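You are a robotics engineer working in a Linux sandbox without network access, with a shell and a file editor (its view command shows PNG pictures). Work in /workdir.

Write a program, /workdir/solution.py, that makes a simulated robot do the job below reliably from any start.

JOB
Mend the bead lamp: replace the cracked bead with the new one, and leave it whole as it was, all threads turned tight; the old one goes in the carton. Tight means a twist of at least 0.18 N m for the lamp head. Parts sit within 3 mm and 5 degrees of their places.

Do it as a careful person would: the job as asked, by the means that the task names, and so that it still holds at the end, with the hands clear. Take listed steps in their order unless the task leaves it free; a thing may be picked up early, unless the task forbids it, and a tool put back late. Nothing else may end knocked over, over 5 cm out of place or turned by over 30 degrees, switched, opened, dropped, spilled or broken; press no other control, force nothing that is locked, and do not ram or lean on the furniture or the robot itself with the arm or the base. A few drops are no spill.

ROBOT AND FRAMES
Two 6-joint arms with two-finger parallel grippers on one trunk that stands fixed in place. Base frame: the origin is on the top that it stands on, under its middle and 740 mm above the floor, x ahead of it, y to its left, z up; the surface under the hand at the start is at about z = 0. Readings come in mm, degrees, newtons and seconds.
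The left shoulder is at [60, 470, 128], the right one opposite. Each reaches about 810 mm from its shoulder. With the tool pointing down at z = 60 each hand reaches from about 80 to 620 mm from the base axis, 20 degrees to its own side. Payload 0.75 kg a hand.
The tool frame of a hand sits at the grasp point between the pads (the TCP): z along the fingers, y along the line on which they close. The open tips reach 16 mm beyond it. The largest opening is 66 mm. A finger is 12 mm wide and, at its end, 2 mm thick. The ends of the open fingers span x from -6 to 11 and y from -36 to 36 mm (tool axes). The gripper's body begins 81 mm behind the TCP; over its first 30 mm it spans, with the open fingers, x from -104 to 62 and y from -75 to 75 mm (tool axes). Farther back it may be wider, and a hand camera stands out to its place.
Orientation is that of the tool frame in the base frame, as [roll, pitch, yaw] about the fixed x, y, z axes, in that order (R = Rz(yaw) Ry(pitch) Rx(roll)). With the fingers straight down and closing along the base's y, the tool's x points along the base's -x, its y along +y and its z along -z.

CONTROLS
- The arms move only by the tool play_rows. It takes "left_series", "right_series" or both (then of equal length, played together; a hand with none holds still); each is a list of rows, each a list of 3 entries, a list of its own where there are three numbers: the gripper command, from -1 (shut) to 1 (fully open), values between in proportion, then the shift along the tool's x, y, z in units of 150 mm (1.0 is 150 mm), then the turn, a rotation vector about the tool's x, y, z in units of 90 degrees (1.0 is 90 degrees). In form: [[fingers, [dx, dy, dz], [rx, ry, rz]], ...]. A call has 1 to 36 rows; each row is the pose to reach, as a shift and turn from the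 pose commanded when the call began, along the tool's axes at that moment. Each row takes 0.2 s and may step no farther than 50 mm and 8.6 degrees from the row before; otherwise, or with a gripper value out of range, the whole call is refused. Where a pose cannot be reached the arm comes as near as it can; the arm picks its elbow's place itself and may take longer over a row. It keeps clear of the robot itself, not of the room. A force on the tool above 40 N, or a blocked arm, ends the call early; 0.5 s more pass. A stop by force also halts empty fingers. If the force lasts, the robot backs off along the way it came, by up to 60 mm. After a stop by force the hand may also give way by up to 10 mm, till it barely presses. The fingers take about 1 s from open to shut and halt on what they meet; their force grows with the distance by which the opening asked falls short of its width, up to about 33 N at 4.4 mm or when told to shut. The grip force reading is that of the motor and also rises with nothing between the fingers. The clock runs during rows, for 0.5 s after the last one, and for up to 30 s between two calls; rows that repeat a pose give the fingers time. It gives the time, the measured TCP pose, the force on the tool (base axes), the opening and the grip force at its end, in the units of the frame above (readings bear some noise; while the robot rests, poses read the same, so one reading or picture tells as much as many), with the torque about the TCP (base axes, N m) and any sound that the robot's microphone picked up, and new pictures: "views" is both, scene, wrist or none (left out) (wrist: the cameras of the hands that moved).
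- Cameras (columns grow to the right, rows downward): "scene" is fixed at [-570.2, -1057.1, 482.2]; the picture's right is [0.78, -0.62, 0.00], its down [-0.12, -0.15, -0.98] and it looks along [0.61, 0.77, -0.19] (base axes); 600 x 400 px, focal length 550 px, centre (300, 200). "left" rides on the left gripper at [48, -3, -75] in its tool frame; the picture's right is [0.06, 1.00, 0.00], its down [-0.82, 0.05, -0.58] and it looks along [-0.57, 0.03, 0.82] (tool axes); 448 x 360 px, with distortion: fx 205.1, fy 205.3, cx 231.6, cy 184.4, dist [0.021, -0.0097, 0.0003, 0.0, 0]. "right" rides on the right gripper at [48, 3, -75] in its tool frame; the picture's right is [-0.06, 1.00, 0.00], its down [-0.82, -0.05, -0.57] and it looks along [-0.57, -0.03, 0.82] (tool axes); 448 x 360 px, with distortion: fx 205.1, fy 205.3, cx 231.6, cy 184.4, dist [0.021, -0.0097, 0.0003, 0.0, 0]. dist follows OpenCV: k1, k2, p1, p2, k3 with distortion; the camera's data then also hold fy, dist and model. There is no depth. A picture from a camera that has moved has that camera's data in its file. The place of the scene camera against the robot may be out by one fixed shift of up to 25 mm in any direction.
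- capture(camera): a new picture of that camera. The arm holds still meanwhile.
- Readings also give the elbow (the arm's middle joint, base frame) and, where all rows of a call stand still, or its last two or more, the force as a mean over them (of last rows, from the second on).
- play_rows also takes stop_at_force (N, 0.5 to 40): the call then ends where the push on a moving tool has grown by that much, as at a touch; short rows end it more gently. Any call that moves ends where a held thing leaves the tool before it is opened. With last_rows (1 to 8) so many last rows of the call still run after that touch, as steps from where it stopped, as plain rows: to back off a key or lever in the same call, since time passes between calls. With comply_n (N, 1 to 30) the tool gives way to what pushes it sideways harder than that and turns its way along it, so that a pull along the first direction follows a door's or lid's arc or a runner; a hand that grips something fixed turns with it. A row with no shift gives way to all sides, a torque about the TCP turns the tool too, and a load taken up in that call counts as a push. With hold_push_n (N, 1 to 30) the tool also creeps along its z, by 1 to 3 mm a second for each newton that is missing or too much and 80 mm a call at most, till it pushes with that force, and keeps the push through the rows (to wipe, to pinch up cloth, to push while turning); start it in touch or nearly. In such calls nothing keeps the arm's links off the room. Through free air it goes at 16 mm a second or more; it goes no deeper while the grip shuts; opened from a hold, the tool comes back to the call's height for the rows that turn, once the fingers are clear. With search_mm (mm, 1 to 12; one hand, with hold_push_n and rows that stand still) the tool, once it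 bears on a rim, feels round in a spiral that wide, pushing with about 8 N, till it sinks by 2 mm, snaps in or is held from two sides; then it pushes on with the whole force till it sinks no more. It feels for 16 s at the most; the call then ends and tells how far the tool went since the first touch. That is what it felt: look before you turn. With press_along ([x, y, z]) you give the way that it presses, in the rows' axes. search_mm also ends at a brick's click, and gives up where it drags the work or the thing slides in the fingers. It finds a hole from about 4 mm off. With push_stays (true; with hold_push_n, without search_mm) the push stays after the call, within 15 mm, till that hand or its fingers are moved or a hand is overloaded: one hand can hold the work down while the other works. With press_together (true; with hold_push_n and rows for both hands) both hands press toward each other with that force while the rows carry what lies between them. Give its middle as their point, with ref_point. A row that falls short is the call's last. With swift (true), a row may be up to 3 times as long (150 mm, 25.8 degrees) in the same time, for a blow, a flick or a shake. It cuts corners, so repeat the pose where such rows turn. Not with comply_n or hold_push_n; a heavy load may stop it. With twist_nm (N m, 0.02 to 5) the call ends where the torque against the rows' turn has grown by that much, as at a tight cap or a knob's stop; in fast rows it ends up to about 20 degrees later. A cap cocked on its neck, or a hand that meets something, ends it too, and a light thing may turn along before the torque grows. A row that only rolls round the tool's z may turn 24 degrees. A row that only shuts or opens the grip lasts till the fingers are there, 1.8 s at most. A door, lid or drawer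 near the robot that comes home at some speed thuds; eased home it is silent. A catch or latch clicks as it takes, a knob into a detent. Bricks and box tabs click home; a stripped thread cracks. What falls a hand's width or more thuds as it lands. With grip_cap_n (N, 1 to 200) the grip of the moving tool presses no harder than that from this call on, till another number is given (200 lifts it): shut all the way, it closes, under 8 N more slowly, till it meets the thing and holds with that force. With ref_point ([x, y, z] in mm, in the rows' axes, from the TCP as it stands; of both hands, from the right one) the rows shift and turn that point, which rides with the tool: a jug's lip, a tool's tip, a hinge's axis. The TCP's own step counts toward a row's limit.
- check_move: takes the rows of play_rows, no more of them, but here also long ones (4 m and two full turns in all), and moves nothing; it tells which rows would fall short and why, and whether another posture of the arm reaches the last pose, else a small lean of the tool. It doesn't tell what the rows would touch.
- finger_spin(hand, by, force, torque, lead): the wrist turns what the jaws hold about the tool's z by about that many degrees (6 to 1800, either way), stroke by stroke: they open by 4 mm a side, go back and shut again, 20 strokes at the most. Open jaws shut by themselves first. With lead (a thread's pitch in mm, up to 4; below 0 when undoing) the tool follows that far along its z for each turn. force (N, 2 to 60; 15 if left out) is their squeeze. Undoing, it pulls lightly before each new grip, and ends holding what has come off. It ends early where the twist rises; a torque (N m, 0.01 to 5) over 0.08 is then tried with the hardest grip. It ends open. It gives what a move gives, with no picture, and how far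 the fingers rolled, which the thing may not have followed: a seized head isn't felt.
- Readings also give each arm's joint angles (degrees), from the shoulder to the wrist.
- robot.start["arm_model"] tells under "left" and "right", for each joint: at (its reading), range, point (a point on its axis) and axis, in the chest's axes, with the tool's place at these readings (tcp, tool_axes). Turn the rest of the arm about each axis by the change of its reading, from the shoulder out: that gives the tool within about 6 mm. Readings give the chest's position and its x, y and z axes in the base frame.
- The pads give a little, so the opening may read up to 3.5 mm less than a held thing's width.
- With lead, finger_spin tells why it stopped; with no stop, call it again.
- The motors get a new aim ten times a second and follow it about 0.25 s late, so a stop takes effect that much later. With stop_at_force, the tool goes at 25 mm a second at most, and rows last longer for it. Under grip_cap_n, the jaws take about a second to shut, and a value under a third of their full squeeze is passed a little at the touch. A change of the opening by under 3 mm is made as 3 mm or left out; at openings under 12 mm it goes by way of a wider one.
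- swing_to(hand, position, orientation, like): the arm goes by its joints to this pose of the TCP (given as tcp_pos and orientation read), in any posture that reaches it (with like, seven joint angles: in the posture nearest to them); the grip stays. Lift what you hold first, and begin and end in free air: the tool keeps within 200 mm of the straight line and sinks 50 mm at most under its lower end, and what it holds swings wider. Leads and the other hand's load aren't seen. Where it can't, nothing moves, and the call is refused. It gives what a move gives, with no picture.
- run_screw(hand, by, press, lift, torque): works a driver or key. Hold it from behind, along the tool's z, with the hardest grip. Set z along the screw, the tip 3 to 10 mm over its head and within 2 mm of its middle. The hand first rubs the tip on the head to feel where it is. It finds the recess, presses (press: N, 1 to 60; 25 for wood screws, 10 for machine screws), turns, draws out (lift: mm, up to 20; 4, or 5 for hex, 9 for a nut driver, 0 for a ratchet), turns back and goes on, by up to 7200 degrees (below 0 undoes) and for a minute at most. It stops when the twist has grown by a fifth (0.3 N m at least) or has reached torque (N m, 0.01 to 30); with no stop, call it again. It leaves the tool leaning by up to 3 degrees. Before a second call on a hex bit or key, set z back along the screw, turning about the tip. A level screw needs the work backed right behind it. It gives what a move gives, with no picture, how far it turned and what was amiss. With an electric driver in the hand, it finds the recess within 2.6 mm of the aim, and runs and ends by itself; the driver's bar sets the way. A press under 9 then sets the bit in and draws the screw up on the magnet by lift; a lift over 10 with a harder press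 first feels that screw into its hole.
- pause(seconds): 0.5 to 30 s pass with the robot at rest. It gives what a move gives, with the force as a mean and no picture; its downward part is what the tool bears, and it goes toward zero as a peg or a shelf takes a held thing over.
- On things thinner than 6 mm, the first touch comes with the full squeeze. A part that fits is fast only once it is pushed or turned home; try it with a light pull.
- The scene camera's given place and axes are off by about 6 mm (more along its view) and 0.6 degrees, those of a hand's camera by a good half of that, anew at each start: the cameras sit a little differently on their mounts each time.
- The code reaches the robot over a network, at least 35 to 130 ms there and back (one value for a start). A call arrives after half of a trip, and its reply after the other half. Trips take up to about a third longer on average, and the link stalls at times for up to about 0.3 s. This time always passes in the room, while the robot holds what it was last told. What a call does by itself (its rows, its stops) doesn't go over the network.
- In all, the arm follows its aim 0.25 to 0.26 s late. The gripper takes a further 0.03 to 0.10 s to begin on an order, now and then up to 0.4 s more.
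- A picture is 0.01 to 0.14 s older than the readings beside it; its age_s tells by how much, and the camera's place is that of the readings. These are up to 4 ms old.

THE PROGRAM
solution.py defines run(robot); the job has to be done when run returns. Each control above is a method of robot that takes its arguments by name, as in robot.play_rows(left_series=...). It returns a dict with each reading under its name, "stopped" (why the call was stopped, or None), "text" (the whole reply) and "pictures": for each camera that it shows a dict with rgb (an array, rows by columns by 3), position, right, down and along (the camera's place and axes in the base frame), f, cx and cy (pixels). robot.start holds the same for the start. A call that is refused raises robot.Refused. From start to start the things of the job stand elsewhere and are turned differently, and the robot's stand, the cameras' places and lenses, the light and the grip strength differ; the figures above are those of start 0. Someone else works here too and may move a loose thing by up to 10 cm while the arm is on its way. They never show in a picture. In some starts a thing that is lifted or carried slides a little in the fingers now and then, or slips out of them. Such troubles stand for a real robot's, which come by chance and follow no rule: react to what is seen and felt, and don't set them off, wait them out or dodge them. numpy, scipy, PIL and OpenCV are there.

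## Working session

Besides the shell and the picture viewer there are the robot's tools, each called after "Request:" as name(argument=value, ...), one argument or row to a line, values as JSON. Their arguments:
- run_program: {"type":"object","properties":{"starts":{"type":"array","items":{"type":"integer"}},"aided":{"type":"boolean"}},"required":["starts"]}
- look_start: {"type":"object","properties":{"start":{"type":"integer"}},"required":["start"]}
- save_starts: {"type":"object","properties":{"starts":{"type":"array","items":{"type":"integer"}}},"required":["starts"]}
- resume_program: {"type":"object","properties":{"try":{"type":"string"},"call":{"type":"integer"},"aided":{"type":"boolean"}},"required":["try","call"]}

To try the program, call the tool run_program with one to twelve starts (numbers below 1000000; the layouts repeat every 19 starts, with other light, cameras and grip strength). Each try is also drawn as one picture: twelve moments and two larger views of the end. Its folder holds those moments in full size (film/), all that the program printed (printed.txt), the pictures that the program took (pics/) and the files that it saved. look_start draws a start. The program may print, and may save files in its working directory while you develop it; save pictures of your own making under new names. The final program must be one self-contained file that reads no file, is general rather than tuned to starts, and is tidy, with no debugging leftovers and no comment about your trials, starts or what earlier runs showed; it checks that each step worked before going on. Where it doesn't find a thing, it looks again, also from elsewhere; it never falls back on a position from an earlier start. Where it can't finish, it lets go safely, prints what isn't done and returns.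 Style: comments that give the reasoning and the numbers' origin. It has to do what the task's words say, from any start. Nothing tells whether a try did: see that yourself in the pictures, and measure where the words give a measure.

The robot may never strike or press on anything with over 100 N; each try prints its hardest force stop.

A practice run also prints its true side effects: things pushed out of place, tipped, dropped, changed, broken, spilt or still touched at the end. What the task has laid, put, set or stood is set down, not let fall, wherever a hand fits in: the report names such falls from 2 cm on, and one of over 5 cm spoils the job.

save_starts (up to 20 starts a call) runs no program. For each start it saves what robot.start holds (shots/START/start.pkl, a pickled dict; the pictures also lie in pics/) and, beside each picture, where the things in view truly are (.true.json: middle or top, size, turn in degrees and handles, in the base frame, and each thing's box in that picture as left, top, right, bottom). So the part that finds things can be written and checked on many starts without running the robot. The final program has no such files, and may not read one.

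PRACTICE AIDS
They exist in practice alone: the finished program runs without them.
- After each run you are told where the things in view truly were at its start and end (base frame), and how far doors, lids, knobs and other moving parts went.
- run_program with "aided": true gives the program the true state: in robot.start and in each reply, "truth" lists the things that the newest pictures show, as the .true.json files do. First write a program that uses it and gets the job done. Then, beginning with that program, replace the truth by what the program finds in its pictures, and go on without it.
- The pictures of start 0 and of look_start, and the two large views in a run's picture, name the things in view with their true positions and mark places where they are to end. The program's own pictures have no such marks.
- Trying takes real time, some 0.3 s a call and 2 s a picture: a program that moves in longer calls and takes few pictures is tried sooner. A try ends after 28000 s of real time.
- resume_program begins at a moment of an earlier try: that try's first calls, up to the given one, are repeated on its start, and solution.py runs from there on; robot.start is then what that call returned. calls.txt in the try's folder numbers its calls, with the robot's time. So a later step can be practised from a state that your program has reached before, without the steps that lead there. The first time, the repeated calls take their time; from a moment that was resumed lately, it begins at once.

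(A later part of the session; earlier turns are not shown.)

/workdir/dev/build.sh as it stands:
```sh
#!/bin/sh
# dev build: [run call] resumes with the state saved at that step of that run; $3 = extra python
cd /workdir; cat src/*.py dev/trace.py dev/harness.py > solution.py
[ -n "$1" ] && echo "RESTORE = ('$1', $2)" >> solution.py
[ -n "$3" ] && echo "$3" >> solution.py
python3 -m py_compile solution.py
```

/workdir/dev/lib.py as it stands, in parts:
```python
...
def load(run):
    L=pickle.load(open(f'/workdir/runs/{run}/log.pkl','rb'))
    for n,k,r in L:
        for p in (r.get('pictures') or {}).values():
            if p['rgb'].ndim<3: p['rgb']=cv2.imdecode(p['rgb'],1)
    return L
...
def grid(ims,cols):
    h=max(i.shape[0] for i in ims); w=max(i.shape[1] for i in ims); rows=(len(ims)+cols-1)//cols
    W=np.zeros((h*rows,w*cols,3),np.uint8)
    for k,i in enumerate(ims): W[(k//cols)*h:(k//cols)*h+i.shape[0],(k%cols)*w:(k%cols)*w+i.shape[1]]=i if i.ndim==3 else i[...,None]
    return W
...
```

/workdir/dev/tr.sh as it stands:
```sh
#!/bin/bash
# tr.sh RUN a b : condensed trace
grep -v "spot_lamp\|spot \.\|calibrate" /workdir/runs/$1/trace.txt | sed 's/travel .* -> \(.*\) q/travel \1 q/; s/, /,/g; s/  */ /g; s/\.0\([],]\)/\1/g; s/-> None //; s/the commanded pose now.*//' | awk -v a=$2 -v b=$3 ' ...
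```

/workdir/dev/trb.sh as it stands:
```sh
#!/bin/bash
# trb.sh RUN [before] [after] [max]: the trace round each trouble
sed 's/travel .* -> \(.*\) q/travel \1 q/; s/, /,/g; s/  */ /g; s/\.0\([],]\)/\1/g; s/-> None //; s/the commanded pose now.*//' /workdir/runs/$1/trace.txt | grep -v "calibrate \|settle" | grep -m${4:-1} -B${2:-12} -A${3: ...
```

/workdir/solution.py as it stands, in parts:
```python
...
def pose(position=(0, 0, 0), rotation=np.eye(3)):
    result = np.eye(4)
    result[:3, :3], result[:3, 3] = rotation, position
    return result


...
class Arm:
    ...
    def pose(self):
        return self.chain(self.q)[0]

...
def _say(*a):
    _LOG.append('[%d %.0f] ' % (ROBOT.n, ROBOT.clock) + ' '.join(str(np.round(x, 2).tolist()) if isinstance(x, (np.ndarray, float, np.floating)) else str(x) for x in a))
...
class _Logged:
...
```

View /tmp/o.png

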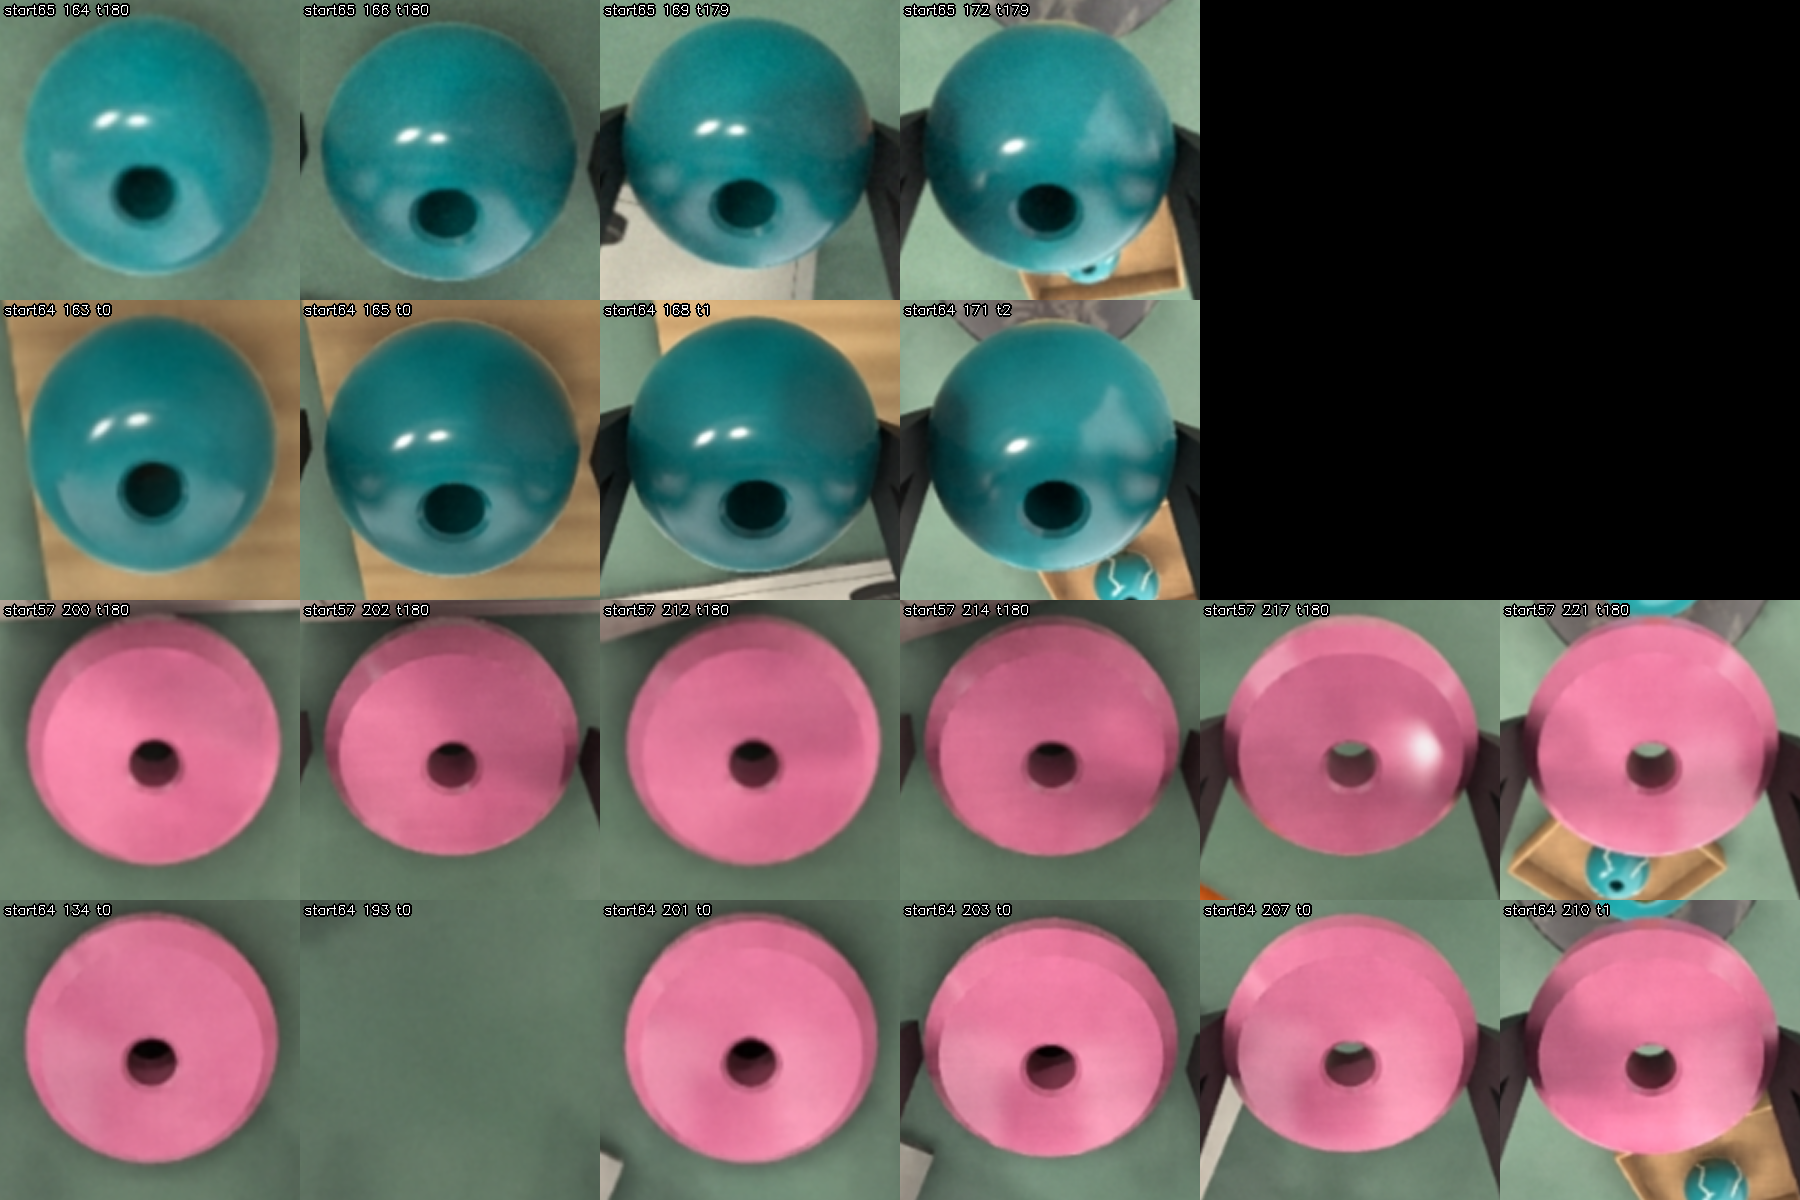

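```bash
cd /workdir && dev/trb.sh 017_start66 8 10 1; echo; dev/trb.sh 017_start72 8 10 1; cat > dev/drops.py <<'EOF'

# ---- practice only: let go of carried parts at random, to exercise the recovery code ----
_call0 = _Logged.__getattr__
_RNG = [None]; _NDROP = [0]
def _call1(s, name):
    call = _call0(s, name)
    if name != 'play_rows': return call
    def play(**k):
        if _RNG[0] is None: _RNG[0] = np.random.default_rng(int(abs(sum(s.start['pictures']['left']['rgb'].ravel()[::97].astype(int)))) + globals().get('SEED', 0))
        hand = JOB.hand; rows = k.get('left_series')
        part = hand.held
        if (part and rows and len(rows) > 3 and not set(k) - {'left_series', 'stop_at_force'} and part not in JOB.scene.stack and rows[0][0] == -1
                and _NDROP[0] < globals().get('MAXDROPS', 4) and part.name in globals().get('WHICH', [part.name]) and _RNG[0].random() < DROP * len(rows)):
            i = int(_RNG[0].integers(0, len(rows) - 1)); _NDROP[0] += 1
            wide = min(1.0, 2 * (part.width + 13) / 66 - 1)
            new = rows[:i] + [[wide] + r[1:] for r in rows[i:i + 3]]
            _say('  TEST DROP', part.name, 'row', i, 'of', len(rows))
            call(**dict(k, left_series=new))
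            r = dict(call(left_series=[[-1, [0, 0, 0], [0, 0, 0]]]))
            r['stopped'] = 'the held thing left the tool'
            print('test drop:', part.name, np.round(hand.arm.pose[:3, 3]).tolist(), r['left_tcp_pos'])
            return r
        return call(**k)
    return play
_Logged.__getattr__ = _call1
EOF
dev/build.sh "" "" "$(cat dev/drops.py; echo 'DROP = 0.008; LIMIT = 1800')"; tail -3 solution.py; python3 - <<'EOF'
exec(open('/workdir/dev/lib.py').read())
L=load('017_start70'); n=0
for name,k,r in L:
    rows=k.get('left_series')
    if rows and len(rows)>3 and rows[0][0]==-1 and not set(k)-{'left_series','stop_at_force'}: n+=len(rows)
print(n)
EOF
```

```text
[162 266] track . new bead -> True [225.19,410.86,29.74] [0,-0.01,1] [220,417,31] t0
[163 269] slide [227.1,410.2,40.7] 14.0 -> True at [226.9,408.02,40.86] F [-0.5,-0.4,3.5]
[164 269] track . new bead -> True [225.04,410.8,30.82] [0.01,-0.01,1] [220,417,31] t0
[166 271] shut_on new bead [225,410.8,30.8] -> True w 52.8
[167 273] STOP: stopped in row 4 (left hand): the held thing left the tool; the commanded pose is now the measured one
[168 274] !! slide the new bead slipped out of the fingers
[168 274] !! pick_up the new bead slipped out of the fingers
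[168 274] !! fetch the new bead slipped out of the fingers
[168 274] >> recover
[169 275] >> retrieve new bead [226.2,411.6,89.7]
[169 275] >> find new bead
[170 276] travel [234.6,404.2,102.4] q [21,-28,142,-0,66,1] at [234.53,404.19,100.06]
[171 276] spot . new bead [226.2,411.6,23] -> S(0.96 n80 [226.5,413.9,29.5] ax[-0.005,-0.002,1]) [221,421,31] t0
[171 276] == step [] held None
[171 276] >> fetch new bead
[171 276] >> find new bead
[172 277] travel [235,406.6,108.8] q [20,-29,140,0,69,1] at [235.13,407.24,110.75]
[173 277] spot . new bead [226.5,413.9,29.5] -> S(0.96 n76 [226.2,414.3,29.7] ax[-0.004,-0.009,1]) [221,421,31] t0
[173 277] >> pick_up new bead False

[31 52] == step ['cracked bead','disc','spindle','lamp head'] held shade
[31 52] >> park
[31 52] >> set_down [196,688,0] .
[34 62] STOP: stopped in row 9 (left hand): the held thing left the tool; the commanded pose is now the measured one
[34 62] SOUND ['heard: thud']
[35 63] !! travel the shade slipped out of the fingers
[35 63] !! set_down the shade slipped out of the fingers
[35 63] !! park the shade slipped out of the fingers
[35 63] >> recover
[36 64] >> retrieve shade [200.8,697.6,93.4]
[36 64] >> find shade
[37 66] travel [197,685.2,183.6] q [-57,-19,118,-0,81,1] at [196.76,684.35,183.22]
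[38 66] spot . shade [200.8,697.6,36] -> S(0.98 n182 [208,705.4,35.7] ax[-0.001,0.004,1]) [200,701,36] t0
[38 66] == step ['cracked bead','disc','spindle','lamp head'] held None
[38 66] >> calibrate
[39 71] travel [227.9,165.2,257.3] q [61,-2,87,-1,95,0] at [229.7,168.54,252.58]
[40 71] spot_lamp . -> S(0.91 n267 [242.3,147.6,0.6] ax[0,-0.004,1]) [232,147,85] t0
[41 76] travel [233.2,123.4,257.5] q [63,6,77,0,97,123] at [233.45,123.17,257.6]
[42 76] spot_lamp . -> S(0.95 n267 [242.4,147.1,0.2] ax[0.001,-0.001,1]) [232,147,85] t0
    return play
_Logged.__getattr__ = _call1
DROP = 0.008; LIMIT = 1800
328
```

```bash
cd /workdir && dev/build.sh "" "" "$(cat dev/drops.py; echo 'DROP = 0.011; LIMIT = 1800')"
```

```text
(no output)
```

Request:
run_program(
  starts=[76,77,80,81,82,83,84,85,86,87,88,89],
  aided=true,
)

```text
start 76: the program ran to its end; ended at 645 s after 407 calls; force stops 0; side effects: none; picture: runs/018_start76/film.png
truly, at the start (base frame, mm): lamp foot middle [182.0, 175.0, 85.0], turned -80.0 degrees; yellow drum middle [182.0, 175.0, 45.0], turned -80.0 degrees; bead middle [217.0, 417.0, 31.0], turned 26.0 degrees; pink disc middle [182.0, 175.0, 115.0], turned -80.0 degrees; blue spindle middle [182.0, 175.0, 141.0], turned -80.0 degrees; dome shade middle [182.0, 175.0, 208.0], turned -80.0 degrees; cracked bead middle [182.0, 175.0, 83.0], turned -80.0 degrees; scrap tray top [256.0, -40.0, 4.0], turned -108.0 degrees; scarf middle [307.0, -371.0, 25.0], its own corners [[291.0, -389.0, 6.0], [272.0, -489.0, 36.0], [252.0, -434.0, 53.0], [410.0, -254.0, 1.0]], 25% lying open; leaflet middle [472.0, 408.0, 133.0], turned -80.0 degrees; small board middle [238.0, 436.0, 4.0], turned -85.0 degrees
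truly, at the end (base frame, mm): lamp foot middle [180.0, 177.0, 85.0], turned -82.0 degrees; yellow drum middle [180.0, 177.0, 45.0], turned -82.0 degrees; bead middle [180.0, 177.0, 83.0], turned -47.0 degrees; pink disc middle [180.0, 177.0, 115.0], turned -92.0 degrees; blue spindle middle [180.0, 177.0, 141.0], turned -91.0 degrees; dome shade middle [179.0, 177.0, 208.0], turned -74.0 degrees; cracked bead middle [256.0, -37.0, 27.0], turned -78.0 degrees; scrap tray top [256.0, -40.0, 4.0], turned -108.0 degrees; scarf middle [307.0, -371.0, 25.0], its own corners [[291.0, -389.0, 6.0], [272.0, -489.0, 36.0], [252.0, -434.0, 53.0], [410.0, -254.0, 1.0]], 25% lying open; small board middle [238.0, 436.0, 4.0], turned -85.0 degrees; leaflet middle [480.0, 409.0, 133.0], turned -81.0 degrees
test drop: shade [184.0, 166.0, 300.0] [343.9, 515.9, 297.8]
Trouble: the shade slipped out of the fingers
test drop: disc [179.0, 168.0, 124.0] [184.4, 172.4, 202.8]
Trouble: the disc slipped out of the fingers
Trouble: the shade slipped out of the fingers
test drop: shade [285.0, 424.0, 200.0] [255.3, 585.9, 199.0]
Trouble: the shade slipped out of the fingers
The lamp is mended.
real 1212 s, cpu 16 s, clock 644, calls 407, pictures 108

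start 77: the program ran to its end; ended at 403 s after 241 calls; force stops 0; side effects: none; picture: runs/018_start77/film.png
truly, at the start (base frame, mm): lamp foot middle [96.0, 235.0, 85.0], turned -116.0 degrees; yellow drum middle [96.0, 235.0, 45.0], turned -116.0 degrees; bead middle [290.0, 482.0, 31.0], turned -128.0 degrees; pink disc middle [96.0, 235.0, 115.0], turned -116.0 degrees; dome shade middle [96.0, 235.0, 208.0], turned -116.0 degrees; cracked bead middle [96.0, 235.0, 83.0], turned -116.0 degrees; scrap tray top [239.0, -57.0, 4.0], turned -74.0 degrees; scarf middle [307.0, -371.0, 25.0], its own corners [[291.0, -389.0, 6.0], [272.0, -489.0, 36.0], [252.0, -434.0, 53.0], [410.0, -254.0, 1.0]], 25% lying open; small board middle [266.0, 433.0, 4.0], turned -94.0 degrees; leaflet middle [495.0, 423.0, 133.0], turned -81.0 degrees
truly, at the end (base frame, mm): lamp foot middle [94.0, 235.0, 85.0], turned -116.0 degrees; yellow drum middle [94.0, 235.0, 45.0], turned -116.0 degrees; bead middle [95.0, 235.0, 83.0], turned 147.0 degrees; pink disc middle [95.0, 235.0, 115.0], turned -117.0 degrees; blue spindle middle [403.0, -24.0, 24.0], turned -85.0 degrees; dome shade middle [170.0, 695.0, 36.0], turned 31.0 degrees; lamp head middle [277.0, 262.0, 20.0], turned -98.0 degrees; cracked bead middle [246.0, -83.0, 27.0], turned -108.0 degrees; scrap tray top [245.0, -89.0, 4.0], turned -88.0 degrees; scarf middle [307.0, -371.0, 25.0], its own corners [[291.0, -389.0, 6.0], [272.0, -489.0, 36.0], [252.0, -434.0, 53.0], [410.0, -254.0, 1.0]], 25% lying open; small board middle [266.0, 432.0, 4.0], turned -94.0 degrees; leaflet middle [495.0, 423.0, 133.0], turned -81.0 degrees
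test drop: lamp head [92.0, 233.0, 258.0] [244.2, 271.8, 261.6]
Trouble: the lamp head slipped out of the fingers
test drop: spindle [94.0, 228.0, 206.0] [206.6, 115.1, 202.1]
Trouble: the spindle slipped out of the fingers
test drop: disc [94.0, 228.0, 126.0] [97.8, 231.2, 183.9]
Trouble: the disc slipped out of the fingers
Trouble: there is no free spot for the spindle
Trouble: there is no free spot for the spindle
Trouble: there is no free spot for the spindle
Trouble: there is no free spot for the spindle
Not done: the spindle is not on the lamp; the lamp head is not on the lamp; the shade is not on the lamp
real 758 s, cpu 32 s, clock 403, calls 241, pictures 67

start 80: the program ran to its end; ended at 409 s after 236 calls; force stops 0; side effects: none; picture: runs/018_start80/film.png
truly, at the start (base frame, mm): lamp foot middle [104.0, 234.0, 85.0], turned -72.0 degrees; yellow drum middle [104.0, 234.0, 45.0], turned -72.0 degrees; bead middle [221.0, 455.0, 31.0], turned 72.0 degrees; pink disc middle [104.0, 234.0, 115.0], turned -72.0 degrees; blue spindle middle [104.0, 234.0, 141.0], turned -72.0 degrees; dome shade middle [104.0, 234.0, 208.0], turned -72.0 degrees; cracked bead middle [104.0, 234.0, 83.0], turned -72.0 degrees; scrap tray top [264.0, -14.0, 4.0], turned -95.0 degrees; scarf middle [307.0, -371.0, 25.0], its own corners [[291.0, -389.0, 6.0], [272.0, -489.0, 36.0], [252.0, -434.0, 53.0], [410.0, -254.0, 1.0]], 25% lying open; small board middle [270.0, 451.0, 4.0], turned -99.0 degrees; leaflet middle [506.0, 405.0, 133.0], turned -79.0 degrees
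truly, at the end (base frame, mm): lamp foot middle [103.0, 235.0, 85.0], turned -73.0 degrees; yellow drum middle [103.0, 235.0, 45.0], turned -73.0 degrees; bead middle [221.0, 455.0, 31.0], turned 72.0 degrees; pink disc middle [103.0, 235.0, 115.0], turned -73.0 degrees; blue spindle middle [103.0, 234.0, 141.0], turned -98.0 degrees; dome shade middle [276.0, 307.0, 36.0], turned -25.0 degrees; lamp head middle [283.0, 570.0, 20.0], turned 100.0 degrees; cracked bead middle [103.0, 235.0, 83.0], turned -73.0 degrees; scarf middle [307.0, -371.0, 25.0], its own corners [[291.0, -389.0, 6.0], [272.0, -489.0, 36.0], [252.0, -434.0, 53.0], [410.0, -254.0, 1.0]], 25% lying open; small board middle [270.0, 451.0, 4.0], turned -99.0 degrees; leaflet middle [506.0, 405.0, 133.0], turned -79.0 degrees
test drop: shade [115.0, 228.0, 350.0] [298.8, 410.2, 349.5]
Trouble: the shade slipped out of the fingers
test drop: lamp head [263.0, 494.0, 258.0] [224.0, 560.6, 261.6]
Trouble: the lamp head slipped out of the fingers
test drop: spindle [115.0, 230.0, 211.0] [157.2, 263.2, 208.3]
Trouble: the spindle slipped out of the fingers
Trouble: the spindle was not found
Trouble: the spindle was not found
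Trouble: the spindle was not found
Trouble: the spindle was not found
Not done: the new bead is not on the lamp; the spindle is not on the lamp; the lamp head is not on the lamp; the shade is not on the lamp; the cracked bead is not in the carton
real 688 s, cpu 15 s, clock 409, calls 236, pictures 85

start 81: the program ran to its end; ended at 592 s after 391 calls; force stops 0; side effects: none; picture: runs/018_start81/film.png
truly, at the start (base frame, mm): lamp foot middle [135.0, 229.0, 85.0], turned -52.0 degrees; yellow drum middle [135.0, 229.0, 45.0], turned -52.0 degrees; bead middle [287.0, 478.0, 31.0], turned 58.0 degrees; pink disc middle [135.0, 229.0, 115.0], turned -52.0 degrees; blue spindle middle [135.0, 229.0, 141.0], turned -52.0 degrees; dome shade middle [135.0, 229.0, 208.0], turned -52.0 degrees; cracked bead middle [135.0, 229.0, 83.0], turned -52.0 degrees; scrap tray top [235.0, 2.0, 4.0], turned -114.0 degrees; scarf middle [307.0, -371.0, 25.0], its own corners [[291.0, -389.0, 6.0], [272.0, -489.0, 36.0], [252.0, -434.0, 53.0], [410.0, -254.0, 1.0]], 25% lying open; small board middle [255.0, 450.0, 4.0], turned -69.0 degrees; leaflet middle [483.0, 431.0, 133.0], turned -91.0 degrees
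truly, at the end (base frame, mm): lamp foot middle [134.0, 229.0, 85.0], turned -52.0 degrees; yellow drum middle [134.0, 229.0, 45.0], turned -52.0 degrees; bead middle [134.0, 229.0, 83.0], turned -15.0 degrees; pink disc middle [134.0, 229.0, 115.0], turned -49.0 degrees; blue spindle middle [134.0, 229.0, 141.0], turned -50.0 degrees; dome shade middle [134.0, 229.0, 208.0], turned -39.0 degrees; cracked bead middle [206.0, -29.0, 31.0], turned -39.0 degrees; scrap tray top [233.0, -2.0, 4.0], turned -114.0 degrees; scarf middle [307.0, -371.0, 25.0], its own corners [[291.0, -389.0, 6.0], [272.0, -489.0, 36.0], [252.0, -434.0, 53.0], [410.0, -254.0, 1.0]], 25% lying open; small board middle [255.0, 450.0, 4.0], turned -69.0 degrees; leaflet middle [483.0, 431.0, 133.0], turned -91.0 degrees
test drop: shade [140.0, 225.0, 351.0] [309.3, 487.9, 350.7]
Trouble: the shade slipped out of the fingers
test drop: cracked bead [246.0, 159.0, 215.0] [237.8, 8.6, 89.4]
Trouble: the cracked bead slipped out of the fingers
test drop: new bead [294.0, 483.0, 99.0] [289.9, 344.3, 144.6]
Trouble: the new bead slipped out of the fingers
test drop: lamp head [290.0, 247.0, 198.0] [219.9, 212.5, 209.5]
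Trouble: the lamp head slipped out of the fingers
The lamp is mended.
real 1159 s, cpu 15 s, clock 592, calls 391, pictures 103

start 82: the program ran to its end; ended at 334 s after 216 calls; force stops 0; side effects: scrap tray was pushed out of place; lamp cracked was dropped, not set down; picture: runs/018_start82/film.png
truly, at the start (base frame, mm): lamp foot middle [218.0, 124.0, 85.0], turned -9.0 degrees; yellow drum middle [218.0, 124.0, 45.0], turned -9.0 degrees; bead middle [222.0, 487.0, 26.0], turned -148.0 degrees; pink disc middle [218.0, 124.0, 115.0], turned -9.0 degrees; blue spindle middle [218.0, 124.0, 141.0], turned -9.0 degrees; dome shade middle [218.0, 124.0, 208.0], turned -9.0 degrees; cracked bead middle [218.0, 124.0, 83.0], turned -9.0 degrees; scrap tray top [249.0, -131.0, 4.0], turned -80.0 degrees; leaflet middle [467.0, 344.0, 133.0], turned -100.0 degrees; scarf middle [307.0, -471.0, 25.0], its own corners [[291.0, -489.0, 6.0], [272.0, -589.0, 36.0], [252.0, -534.0, 53.0], [410.0, -354.0, 1.0]], 25% lying open; small board middle [250.0, 310.0, 4.0], turned -85.0 degrees
truly, at the end (base frame, mm): lamp foot middle [218.0, 124.0, 85.0], turned -9.0 degrees; yellow drum middle [218.0, 124.0, 45.0], turned -9.0 degrees; bead middle [222.0, 487.0, 26.0], turned -148.0 degrees; pink disc middle [129.0, 666.0, 9.0], turned 123.0 degrees; blue spindle middle [58.0, 192.0, 17.0], turned -36.0 degrees; dome shade middle [277.0, 556.0, 60.0], turned 85.0 degrees; lamp head middle [141.0, 265.0, 29.0], turned -13.0 degrees; cracked bead middle [550.0, -68.0, 26.0], turned 12.0 degrees; scrap tray top [255.0, -252.0, 4.0], turned -91.0 degrees; scarf middle [307.0, -471.0, 25.0], its own corners [[291.0, -489.0, 6.0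], [272.0, -589.0, 36.0], [252.0, -534.0, 53.0], [410.0, -354.0, 1.0]], 25% lying open; carton middle [255.0, -252.0, 14.0], turned -91.0 degrees; leaflet middle [467.0, 344.0, 133.0], turned -100.0 degrees; small board middle [250.0, 310.0, 4.0], turned -85.0 degrees
test drop: shade [147.0, 259.0, 301.0] [234.8, 611.3, 299.6]
Trouble: the shade slipped out of the fingers
test drop: disc [210.0, 111.0, 128.0] [225.4, 120.5, 202.5]
Trouble: the disc slipped out of the fingers
test drop: cracked bead [211.0, 113.0, 220.0] [257.4, 30.4, 221.8]
Trouble: the cracked bead slipped out of the fingers
test drop: cracked bead [353.0, -100.0, 178.0] [319.5, -173.5, 136.9]
Trouble: the cracked bead slipped out of the fingers
Trouble: the hand has no clear way to where it has to go
Trouble: the hand has no clear way to where it has to go
Trouble: the hand has no clear way to where it has to go
Trouble: the hand has no clear way to where it has to go
Not done: the new bead is not on the lamp; the disc is not on the lamp; the spindle is not on the lamp; the lamp head is not on the lamp; the shade is not on the lamp; the cracked bead is not in the carton
real 612 s, cpu 14 s, clock 334, calls 216, pictures 68

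start 83: the program ran to its end; ended at 644 s after 429 calls; force stops 0; side effects: lamp shade was dropped, not set down; lamp head was dropped, not set down; lamp spindle was dropped, not set down; picture: runs/018_start83/film.png
truly, at the start (base frame, mm): lamp foot middle [122.0, 198.0, 85.0], turned -76.0 degrees; yellow drum middle [122.0, 198.0, 45.0], turned -76.0 degrees; bead middle [231.0, 453.0, 31.0], turned -48.0 degrees; pink disc middle [122.0, 198.0, 115.0], turned -76.0 degrees; blue spindle middle [122.0, 198.0, 141.0], turned -76.0 degrees; dome shade middle [122.0, 198.0, 208.0], turned -76.0 degrees; cracked bead middle [122.0, 198.0, 83.0], turned -76.0 degrees; leaflet middle [463.0, 436.0, 133.0], turned -82.0 degrees; scarf middle [307.0, -371.0, 25.0], its own corners [[291.0, -389.0, 6.0], [272.0, -489.0, 36.0], [252.0, -434.0, 53.0], [410.0, -254.0, 1.0]], 25% lying open; small board middle [250.0, 475.0, 4.0], turned -90.0 degrees
truly, at the end (base frame, mm): lamp foot middle [123.0, 197.0, 85.0], turned -77.0 degrees; yellow drum middle [123.0, 197.0, 45.0], turned -77.0 degrees; bead middle [123.0, 197.0, 83.0], turned 3.0 degrees; pink disc middle [123.0, 198.0, 115.0], turned -78.0 degrees; blue spindle middle [123.0, 197.0, 141.0], turned 173.0 degrees; dome shade middle [123.0, 197.0, 208.0], turned -70.0 degrees; scarf middle [307.0, -371.0, 25.0], its own corners [[291.0, -389.0, 6.0], [272.0, -489.0, 36.0], [252.0, -434.0, 53.0], [410.0, -254.0, 1.0]], 25% lying open; small board middle [250.0, 475.0, 4.0], turned -90.0 degrees; leaflet middle [463.0, 436.0, 133.0], turned -82.0 degrees
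test drop: shade [125.0, 191.0, 350.0] [297.3, 339.3, 350.1]
Trouble: the shade slipped out of the fingers
test drop: lamp head [208.0, 590.0, 261.0] [211.7, 595.1, 80.7]
Trouble: the lamp head slipped out of the fingers
test drop: spindle [112.0, 247.0, 209.0] [225.6, 321.6, 187.4]
Trouble: the spindle slipped out of the fingers
Trouble: the new bead slipped out of the fingers
test drop: shade [257.0, 272.0, 130.0] [255.4, 273.8, 199.6]
Trouble: the shade slipped out of the fingers
Trouble: the spindle slipped out of the fingers
Trouble: the shade slipped out of the fingers
The lamp is mended.
real 1201 s, cpu 17 s, clock 644, calls 429, pictures 113

start 84: the program ran to its end; ended at 1079 s after 715 calls; force stops 0; side effects: none; picture: runs/018_start84/film.png
truly, at the start (base frame, mm): lamp foot middle [163.0, 69.0, 85.0], turned -109.0 degrees; yellow drum middle [163.0, 69.0, 45.0], turned -109.0 degrees; bead middle [246.0, 508.0, 23.0], turned -150.0 degrees; pink disc middle [163.0, 69.0, 115.0], turned -109.0 degrees; blue spindle middle [163.0, 69.0, 141.0], turned -109.0 degrees; dome shade middle [163.0, 69.0, 208.0], turned -109.0 degrees; cracked bead middle [163.0, 69.0, 83.0], turned -109.0 degrees; scrap tray top [253.0, -133.0, 4.0], turned -57.0 degrees; scarf middle [307.0, -471.0, 25.0], its own corners [[291.0, -489.0, 6.0], [272.0, -589.0, 36.0], [252.0, -534.0, 53.0], [410.0, -354.0, 1.0]], 25% lying open; leaflet middle [421.0, 351.0, 133.0], turned -91.0 degrees; small board middle [250.0, 375.0, 4.0], turned -90.0 degrees
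truly, at the end (base frame, mm): lamp foot middle [163.0, 69.0, 85.0], turned -109.0 degrees; yellow drum middle [163.0, 69.0, 45.0], turned -109.0 degrees; bead middle [95.0, 610.0, 26.0], turned 100.0 degrees; pink disc middle [127.0, 674.0, 9.0], turned 43.0 degrees; blue spindle middle [168.0, 232.0, 17.0], turned -94.0 degrees; dome shade middle [426.0, 705.0, 36.0], turned 8.0 degrees; lamp head middle [34.0, 231.0, 20.0], turned -171.0 degrees; cracked bead middle [248.0, -136.0, 27.0], turned -107.0 degrees; scrap tray top [253.0, -133.0, 4.0], turned -57.0 degrees; scarf middle [307.0, -471.0, 25.0], its own corners [[291.0, -489.0, 6.0], [272.0, -589.0, 36.0], [252.0, -534.0, 53.0], [410.0, -354.0, 1.0]], 25% lying open; leaflet middle [424.0, 351.0, 133.0], turned -92.0 degrees; small board middle [250.0, 375.0, 4.0], turned -90.0 degrees
test drop: shade [121.0, 248.0, 301.0] [241.9, 612.5, 222.2]
Trouble: the shade slipped out of the fingers
test drop: lamp head [168.0, 73.0, 259.0] [184.3, 113.2, 266.4]
Trouble: the lamp head slipped out of the fingers
Trouble: the lamp head was not found
Trouble: the new bead slipped out of the fingers
test drop: new bead [221.0, 538.0, 200.0] [221.2, 536.3, 197.2]
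Trouble: the new bead slipped out of the fingers
test drop: new bead [218.0, 535.0, 97.0] [233.0, 611.6, 72.5]
Trouble: the new bead slipped out of the fingers
Trouble: the new bead could not be taken up the right way
Trouble: the new bead could not be taken up the right way
Trouble: the new bead could not be taken up the right way
Trouble: the new bead could not be taken up the right way
Not done: the new bead is not on the lamp; the disc is not on the lamp; the spindle is not on the lamp; the lamp head is not on the lamp; the shade is not on the lamp
real 1494 s, cpu 40 s, clock 1079, calls 715, pictures 179

start 85: the program ran to its end; ended at 420 s after 262 calls; force stops 0; side effects: none; picture: runs/018_start85/film.png
truly, at the start (base frame, mm): lamp foot middle [202.0, 253.0, 85.0], turned -28.0 degrees; yellow drum middle [202.0, 253.0, 45.0], turned -28.0 degrees; bead middle [220.0, 417.0, 31.0], turned 104.0 degrees; pink disc middle [202.0, 253.0, 115.0], turned -28.0 degrees; blue spindle middle [202.0, 253.0, 141.0], turned -28.0 degrees; dome shade middle [202.0, 253.0, 208.0], turned -28.0 degrees; cracked bead middle [202.0, 253.0, 83.0], turned -28.0 degrees; leaflet middle [477.0, 419.0, 133.0], turned -85.0 degrees; scarf middle [307.0, -371.0, 25.0], its own corners [[291.0, -389.0, 6.0], [272.0, -489.0, 36.0], [252.0, -434.0, 53.0], [410.0, -254.0, 1.0]], 25% lying open; small board middle [240.0, 474.0, 4.0], turned -81.0 degrees
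truly, at the end (base frame, mm): lamp foot middle [202.0, 253.0, 85.0], turned -28.0 degrees; yellow drum middle [202.0, 253.0, 45.0], turned -28.0 degrees; bead middle [201.0, 253.0, 83.0], turned 66.0 degrees; pink disc middle [201.0, 253.0, 115.0], turned -25.0 degrees; blue spindle middle [141.0, 172.0, 22.0], turned -97.0 degrees; dome shade middle [174.0, 697.0, 36.0], turned 95.0 degrees; lamp head middle [283.0, 109.0, 29.0], turned -26.0 degrees; cracked bead middle [259.0, -44.0, 27.0], turned -40.0 degrees; scarf middle [307.0, -371.0, 25.0], its own corners [[291.0, -389.0, 6.0], [272.0, -489.0, 36.0], [252.0, -434.0, 53.0], [410.0, -254.0, 1.0]], 25% lying open; small board middle [240.0, 474.0, 4.0], turned -81.0 degrees; leaflet middle [477.0, 419.0, 133.0], turned -85.0 degrees
Trouble: the spindle slipped out of the fingers
Trouble: the spindle slipped out of the fingers
Trouble: the hand has no clear way to where it has to go
Trouble: the hand has no clear way to where it has to go
Trouble: the hand has no clear way to where it has to go
Trouble: the hand has no clear way to where it has to go
Not done: the spindle is not on the lamp; the lamp head is not on the lamp; the shade is not on the lamp
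real 764 s, cpu 14 s, clock 420, calls 262, pictures 74

start 86: the program ran to its end; ended at 599 s after 397 calls; force stops 0; side effects: lamp disc was dropped, not set down; lamp spindle was dropped, not set down; lamp shade was dropped, not set down; picture: runs/018_start86/film.png
truly, at the start (base frame, mm): lamp foot middle [111.0, 202.0, 85.0], turned -156.0 degrees; yellow drum middle [111.0, 202.0, 45.0], turned -156.0 degrees; bead middle [300.0, 407.0, 31.0], turned 69.0 degrees; pink disc middle [111.0, 202.0, 115.0], turned -156.0 degrees; blue spindle middle [111.0, 202.0, 141.0], turned -156.0 degrees; dome shade middle [111.0, 202.0, 208.0], turned -156.0 degrees; cracked bead middle [111.0, 202.0, 83.0], turned -156.0 degrees; scrap tray top [263.0, -90.0, 4.0], turned -82.0 degrees; leaflet middle [470.0, 349.0, 133.0], turned -97.0 degrees; scarf middle [307.0, -471.0, 25.0], its own corners [[291.0, -489.0, 6.0], [272.0, -589.0, 36.0], [252.0, -534.0, 53.0], [410.0, -354.0, 1.0]], 25% lying open; small board middle [255.0, 383.0, 4.0], turned -95.0 degrees
truly, at the end (base frame, mm): lamp foot middle [113.0, 200.0, 85.0], turned -160.0 degrees; yellow drum middle [113.0, 200.0, 45.0], turned -160.0 degrees; bead middle [113.0, 200.0, 83.0], turned 1.0 degrees; pink disc middle [113.0, 199.0, 115.0], turned 162.0 degrees; blue spindle middle [113.0, 200.0, 141.0], turned 126.0 degrees; dome shade middle [113.0, 201.0, 208.0], turned -136.0 degrees; cracked bead middle [265.0, -86.0, 27.0], turned -145.0 degrees; scrap tray top [263.0, -90.0, 4.0], turned -82.0 degrees; scarf middle [307.0, -471.0, 25.0], its own corners [[291.0, -489.0, 6.0], [272.0, -589.0, 36.0], [252.0, -534.0, 53.0], [410.0, -354.0, 1.0]], 25% lying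 open; small board middle [254.0, 383.0, 4.0], turned -96.0 degrees; leaflet middle [475.0, 349.0, 133.0], turned -97.0 degrees
test drop: shade [111.0, 193.0, 350.0] [323.7, 426.2, 347.4]
Trouble: the shade slipped out of the fingers
test drop: spindle [97.0, 243.0, 208.0] [221.7, 319.1, 178.7]
Trouble: the spindle slipped out of the fingers
test drop: disc [243.0, 543.0, 260.0] [130.5, 163.1, 256.5]
Trouble: the disc slipped out of the fingers
test drop: disc [218.0, 309.0, 352.0] [319.8, 396.8, 184.5]
Trouble: the disc slipped out of the fingers
The lamp is mended.
real 1131 s, cpu 17 s, clock 599, calls 397, pictures 107

start 87: the program ran to its end; ended at 456 s after 302 calls; force stops 0; side effects: none; picture: runs/018_start87/film.png
truly, at the start (base frame, mm): lamp foot middle [199.0, 174.0, 85.0], turned -69.0 degrees; yellow drum middle [199.0, 174.0, 45.0], turned -69.0 degrees; bead middle [223.0, 447.0, 31.0], turned -140.0 degrees; pink disc middle [199.0, 174.0, 115.0], turned -69.0 degrees; blue spindle middle [199.0, 174.0, 141.0], turned -69.0 degrees; dome shade middle [199.0, 174.0, 208.0], turned -69.0 degrees; cracked bead middle [199.0, 174.0, 83.0], turned -69.0 degrees; scrap tray top [257.0, -39.0, 4.0], turned -112.0 degrees; leaflet middle [499.0, 405.0, 133.0], turned -89.0 degrees; scarf middle [307.0, -371.0, 25.0], its own corners [[291.0, -389.0, 6.0], [272.0, -489.0, 36.0], [252.0, -434.0, 53.0], [410.0, -254.0, 1.0]], 25% lying open; small board middle [270.0, 417.0, 4.0], turned -62.0 degrees
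truly, at the end (base frame, mm): lamp foot middle [199.0, 174.0, 85.0], turned -69.0 degrees; yellow drum middle [199.0, 174.0, 45.0], turned -69.0 degrees; bead middle [199.0, 174.0, 83.0], turned 162.0 degrees; pink disc middle [199.0, 174.0, 115.0], turned -66.0 degrees; blue spindle middle [199.0, 174.0, 141.0], turned -64.0 degrees; dome shade middle [246.0, 745.0, 36.0], turned 41.0 degrees; lamp head middle [386.0, 418.0, 20.0], turned -173.0 degrees; cracked bead middle [249.0, -43.0, 27.0], turned -74.0 degrees; scrap tray top [257.0, -40.0, 4.0], turned -112.0 degrees; scarf middle [307.0, -371.0, 25.0], its own corners [[291.0, -389.0, 6.0], [272.0, -489.0, 36.0], [252.0, -434.0, 53.0], [410.0, -254.0, 1.0]], 25% lying open; small board middle [269.0, 418.0, 4.0], turned -62.0 degrees; leaflet middle [499.0, 405.0, 133.0], turned -89.0 degrees
test drop: spindle [209.0, 175.0, 149.0] [197.6, 174.7, 206.4]
Trouble: the spindle slipped out of the fingers
test drop: lamp head [301.0, 305.0, 90.0] [289.8, 299.0, 260.2]
Trouble: the lamp head slipped out of the fingers
test drop: lamp head [350.0, 311.0, 81.0] [319.3, 303.5, 68.8]
Trouble: the lamp head slipped out of the fingers
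Trouble: the hand has no clear way to where it has to go
Trouble: the hand has no clear way to where it has to go
Trouble: the hand has no clear way to where it has to go
Trouble: the hand has no clear way to where it has to go
Not done: the lamp head is not on the lamp; the shade is not on the lamp
real 813 s, cpu 20 s, clock 456, calls 302, pictures 84

start 88: the program ran to its end; ended at 510 s after 301 calls; force stops 0; side effects: none; picture: runs/018_start88/film.png
truly, at the start (base frame, mm): lamp foot middle [179.0, 181.0, 85.0], turned -103.0 degrees; yellow drum middle [179.0, 181.0, 45.0], turned -103.0 degrees; bead middle [302.0, 445.0, 31.0], turned -92.0 degrees; pink disc middle [179.0, 181.0, 115.0], turned -103.0 degrees; blue spindle middle [179.0, 181.0, 141.0], turned -103.0 degrees; dome shade middle [179.0, 181.0, 208.0], turned -103.0 degrees; cracked bead middle [179.0, 181.0, 83.0], turned -103.0 degrees; scrap tray top [244.0, -52.0, 4.0], turned -96.0 degrees; leaflet middle [494.0, 429.0, 133.0], turned -81.0 degrees; scarf middle [307.0, -371.0, 25.0], its own corners [[291.0, -389.0, 6.0], [272.0, -489.0, 36.0], [252.0, -434.0, 53.0], [410.0, -254.0, 1.0]], 25% lying open; small board middle [260.0, 425.0, 4.0], turned -69.0 degrees
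truly, at the end (base frame, mm): lamp foot middle [179.0, 182.0, 85.0], turned -103.0 degrees; yellow drum middle [179.0, 182.0, 45.0], turned -103.0 degrees; bead middle [272.0, 204.0, 26.0], turned 119.0 degrees; pink disc middle [42.0, 274.0, 9.0], turned -132.0 degrees; lamp head middle [435.0, 183.0, 20.0], turned -165.0 degrees; cracked bead middle [242.0, -48.0, 27.0], turned -106.0 degrees; scarf middle [307.0, -371.0, 25.0], its own corners [[291.0, -389.0, 6.0], [272.0, -489.0, 36.0], [252.0, -434.0, 53.0], [410.0, -254.0, 1.0]], 25% lying open; small board middle [260.0, 425.0, 4.0], turned -69.0 degrees; leaflet middle [494.0, 429.0, 133.0], turned -81.0 degrees
test drop: lamp head [165.0, 170.0, 261.0] [302.3, 176.9, 261.2]
Trouble: the lamp head slipped out of the fingers
test drop: new bead [300.0, 430.0, 130.0] [224.1, 151.2, 209.6]
Trouble: the new bead slipped out of the fingers
Trouble: the new bead was not found
Trouble: the new bead was not found
Trouble: the new bead was not found
Trouble: the new bead was not found
Not done: the new bead is not on the lamp; the disc is not on the lamp; the spindle is not on the lamp; the lamp head is not on the lamp; the shade is not on the lamp
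real 834 s, cpu 18 s, clock 510, calls 301, pictures 103

start 89: the program ran to its end; ended at 544 s after 357 calls; force stops 0; side effects: none; picture: runs/018_start89/film.png
truly, at the start (base frame, mm): lamp foot middle [192.0, 175.0, 85.0], turned -122.0 degrees; yellow drum middle [192.0, 175.0, 45.0], turned -122.0 degrees; bead middle [200.0, 457.0, 31.0], turned -51.0 degrees; pink disc middle [192.0, 175.0, 115.0], turned -122.0 degrees; blue spindle middle [192.0, 175.0, 141.0], turned -122.0 degrees; dome shade middle [192.0, 175.0, 208.0], turned -122.0 degrees; cracked bead middle [192.0, 175.0, 83.0], turned -122.0 degrees; scrap tray top [259.0, -27.0, 4.0], turned -103.0 degrees; scarf middle [307.0, -371.0, 25.0], its own corners [[291.0, -389.0, 6.0], [272.0, -489.0, 36.0], [252.0, -434.0, 53.0], [410.0, -254.0, 1.0]], 25% lying open; leaflet middle [499.0, 422.0, 133.0], turned -84.0 degrees; small board middle [239.0, 434.0, 4.0], turned -97.0 degrees
truly, at the end (base frame, mm): lamp foot middle [191.0, 178.0, 85.0], turned -120.0 degrees; yellow drum middle [191.0, 178.0, 45.0], turned -121.0 degrees; bead middle [191.0, 178.0, 83.0], turned -109.0 degrees; pink disc middle [191.0, 179.0, 115.0], turned -121.0 degrees; blue spindle middle [191.0, 179.0, 141.0], turned -118.0 degrees; dome shade middle [191.0, 178.0, 208.0], turned -126.0 degrees; cracked bead middle [256.0, -23.0, 27.0], turned -127.0 degrees; scrap tray top [259.0, -28.0, 4.0], turned -103.0 degrees; scarf middle [307.0, -371.0, 25.0], its own corners [[291.0, -389.0, 6.0], [272.0, -489.0, 36.0], [252.0, -434.0, 53.0], [410.0, -254.0, 1.0]], 25% lying open; small board middle [239.0, 433.0, 4.0], turned -96.0 degrees; leaflet middle [499.0, 422.0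, 133.0], turned -84.0 degrees
Trouble: the cracked bead slipped out of the fingers
The lamp is mended.
real 1039 s, cpu 13 s, clock 544, calls 357, pictures 93
```

```bash
cd /workdir && cat > /tmp/a.py <<'EOF'
exec(open('/workdir/dev/lib.py').read())
ims=[]
for s in (77,80,82,84,85,87,88):
    f=sorted(glob.glob(f'/workdir/runs/018_start{s}/film/*.png'))[-1]
    im=cv2.imread(f); h,w=im.shape[:2]; im=cv2.resize(im[int(h*.35):int(h*.85),int(w*.1):int(w*.8)],None,fx=1.5,fy=1.5,interpolation=cv2.INTER_CUBIC); cv2.putText(im,str(s),(4,14),0,.5,(0,0,255),2); ims.append(im)
cv2.imwrite('/tmp/o.png',grid(ims,3))
EOF
python3 /tmp/a.py; for s in 77 85 87; do echo "--- $s"; dev/tr.sh 018_start$s 0 999 150 | grep -m1 -B9 "!! .*\(no free spot\|no clear way\)"; done
```

```text
--- 77
[228 362] travel [360.6,-30.5,68.2] q [71,44,61,-40,69,89] at [360.96,-33.57,72.9]
[229 362] track . spindle -> True [392.86,-28.45,22.36] [-0.99,-0.1,-0.13] [396,-23,24] t78
[230 365] slide [390.7,-28.6,28.3] 14.0 -> True at [389.81,-28.65,27.99] F [-3.5,6.6,0.7]
[231 365] track . spindle -> True [392.01,-28.58,22.83] [-0.98,-0.09,-0.16] [396,-23,24] t78
[231 365] settle [389.9,-28.8,28.8] 1.8 at [389.81,-28.65,27.99]
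[232 367] shut_on spindle [392,-28.6,22.8] -> True w 48.9
[233 368] slide [390.7,-29.3,88] -> True at [390.16,-26.49,74.97] F [-0.9,0.2,-3.1]
[234 368] measure_hold -> . [1.47,-0.02,8.51] ax [0.83,-0,-0.55] at [394.14,-25.98,67.32] [395,-21,71] t79
[234 368] >> park
[234 368] !! park there is no free spot for the spindle
--- 85
[245 396] >> find spindle
[246 399] travel [52,169.6,94.1] q [91,-5,122,0,63,29] at [52.36,169.72,93.83]
[248 401] travel [46.2,216.5,265] q [93,-20,103,-0,96,1] at [46.12,217.16,264.48]
[250 404] travel [138.2,159.7,95.2] q [76,-1,118,-0,64,-30] at [137.77,160.21,95.25]
[251 404] == step ['new bead','disc'] held None
[251 404] >> fetch spindle
[251 404] >> find spindle
[252 406] travel [138.3,159.8,102.1] q [76,-2,117,0,65,-29] at [138.22,160.15,100.4]
[253 406] >> pick_up spindle False
[253 406] !! travel the hand has no clear way to where it has to go
--- 87
[286 436] >> recover
[287 438] >> retrieve lamp head [329.6,310.6,69.9]
[287 438] >> find lamp head
[288 441] travel [329.3,308.5,103.3] q [31,-4,119,-0,65,0] at [328.61,309.12,106.25]
[289 441] == step ['new bead','disc','spindle'] held None
[289 441] >> fetch lamp head
[289 441] >> find lamp head
[290 444] travel [372.6,426.1,93.9] q [8,-11,130,-0,46,1] at [370.62,425.82,95.15]
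[291 444] >> pick_up lamp head False
[291 444] !! travel the hand has no clear way to where it has to go
```

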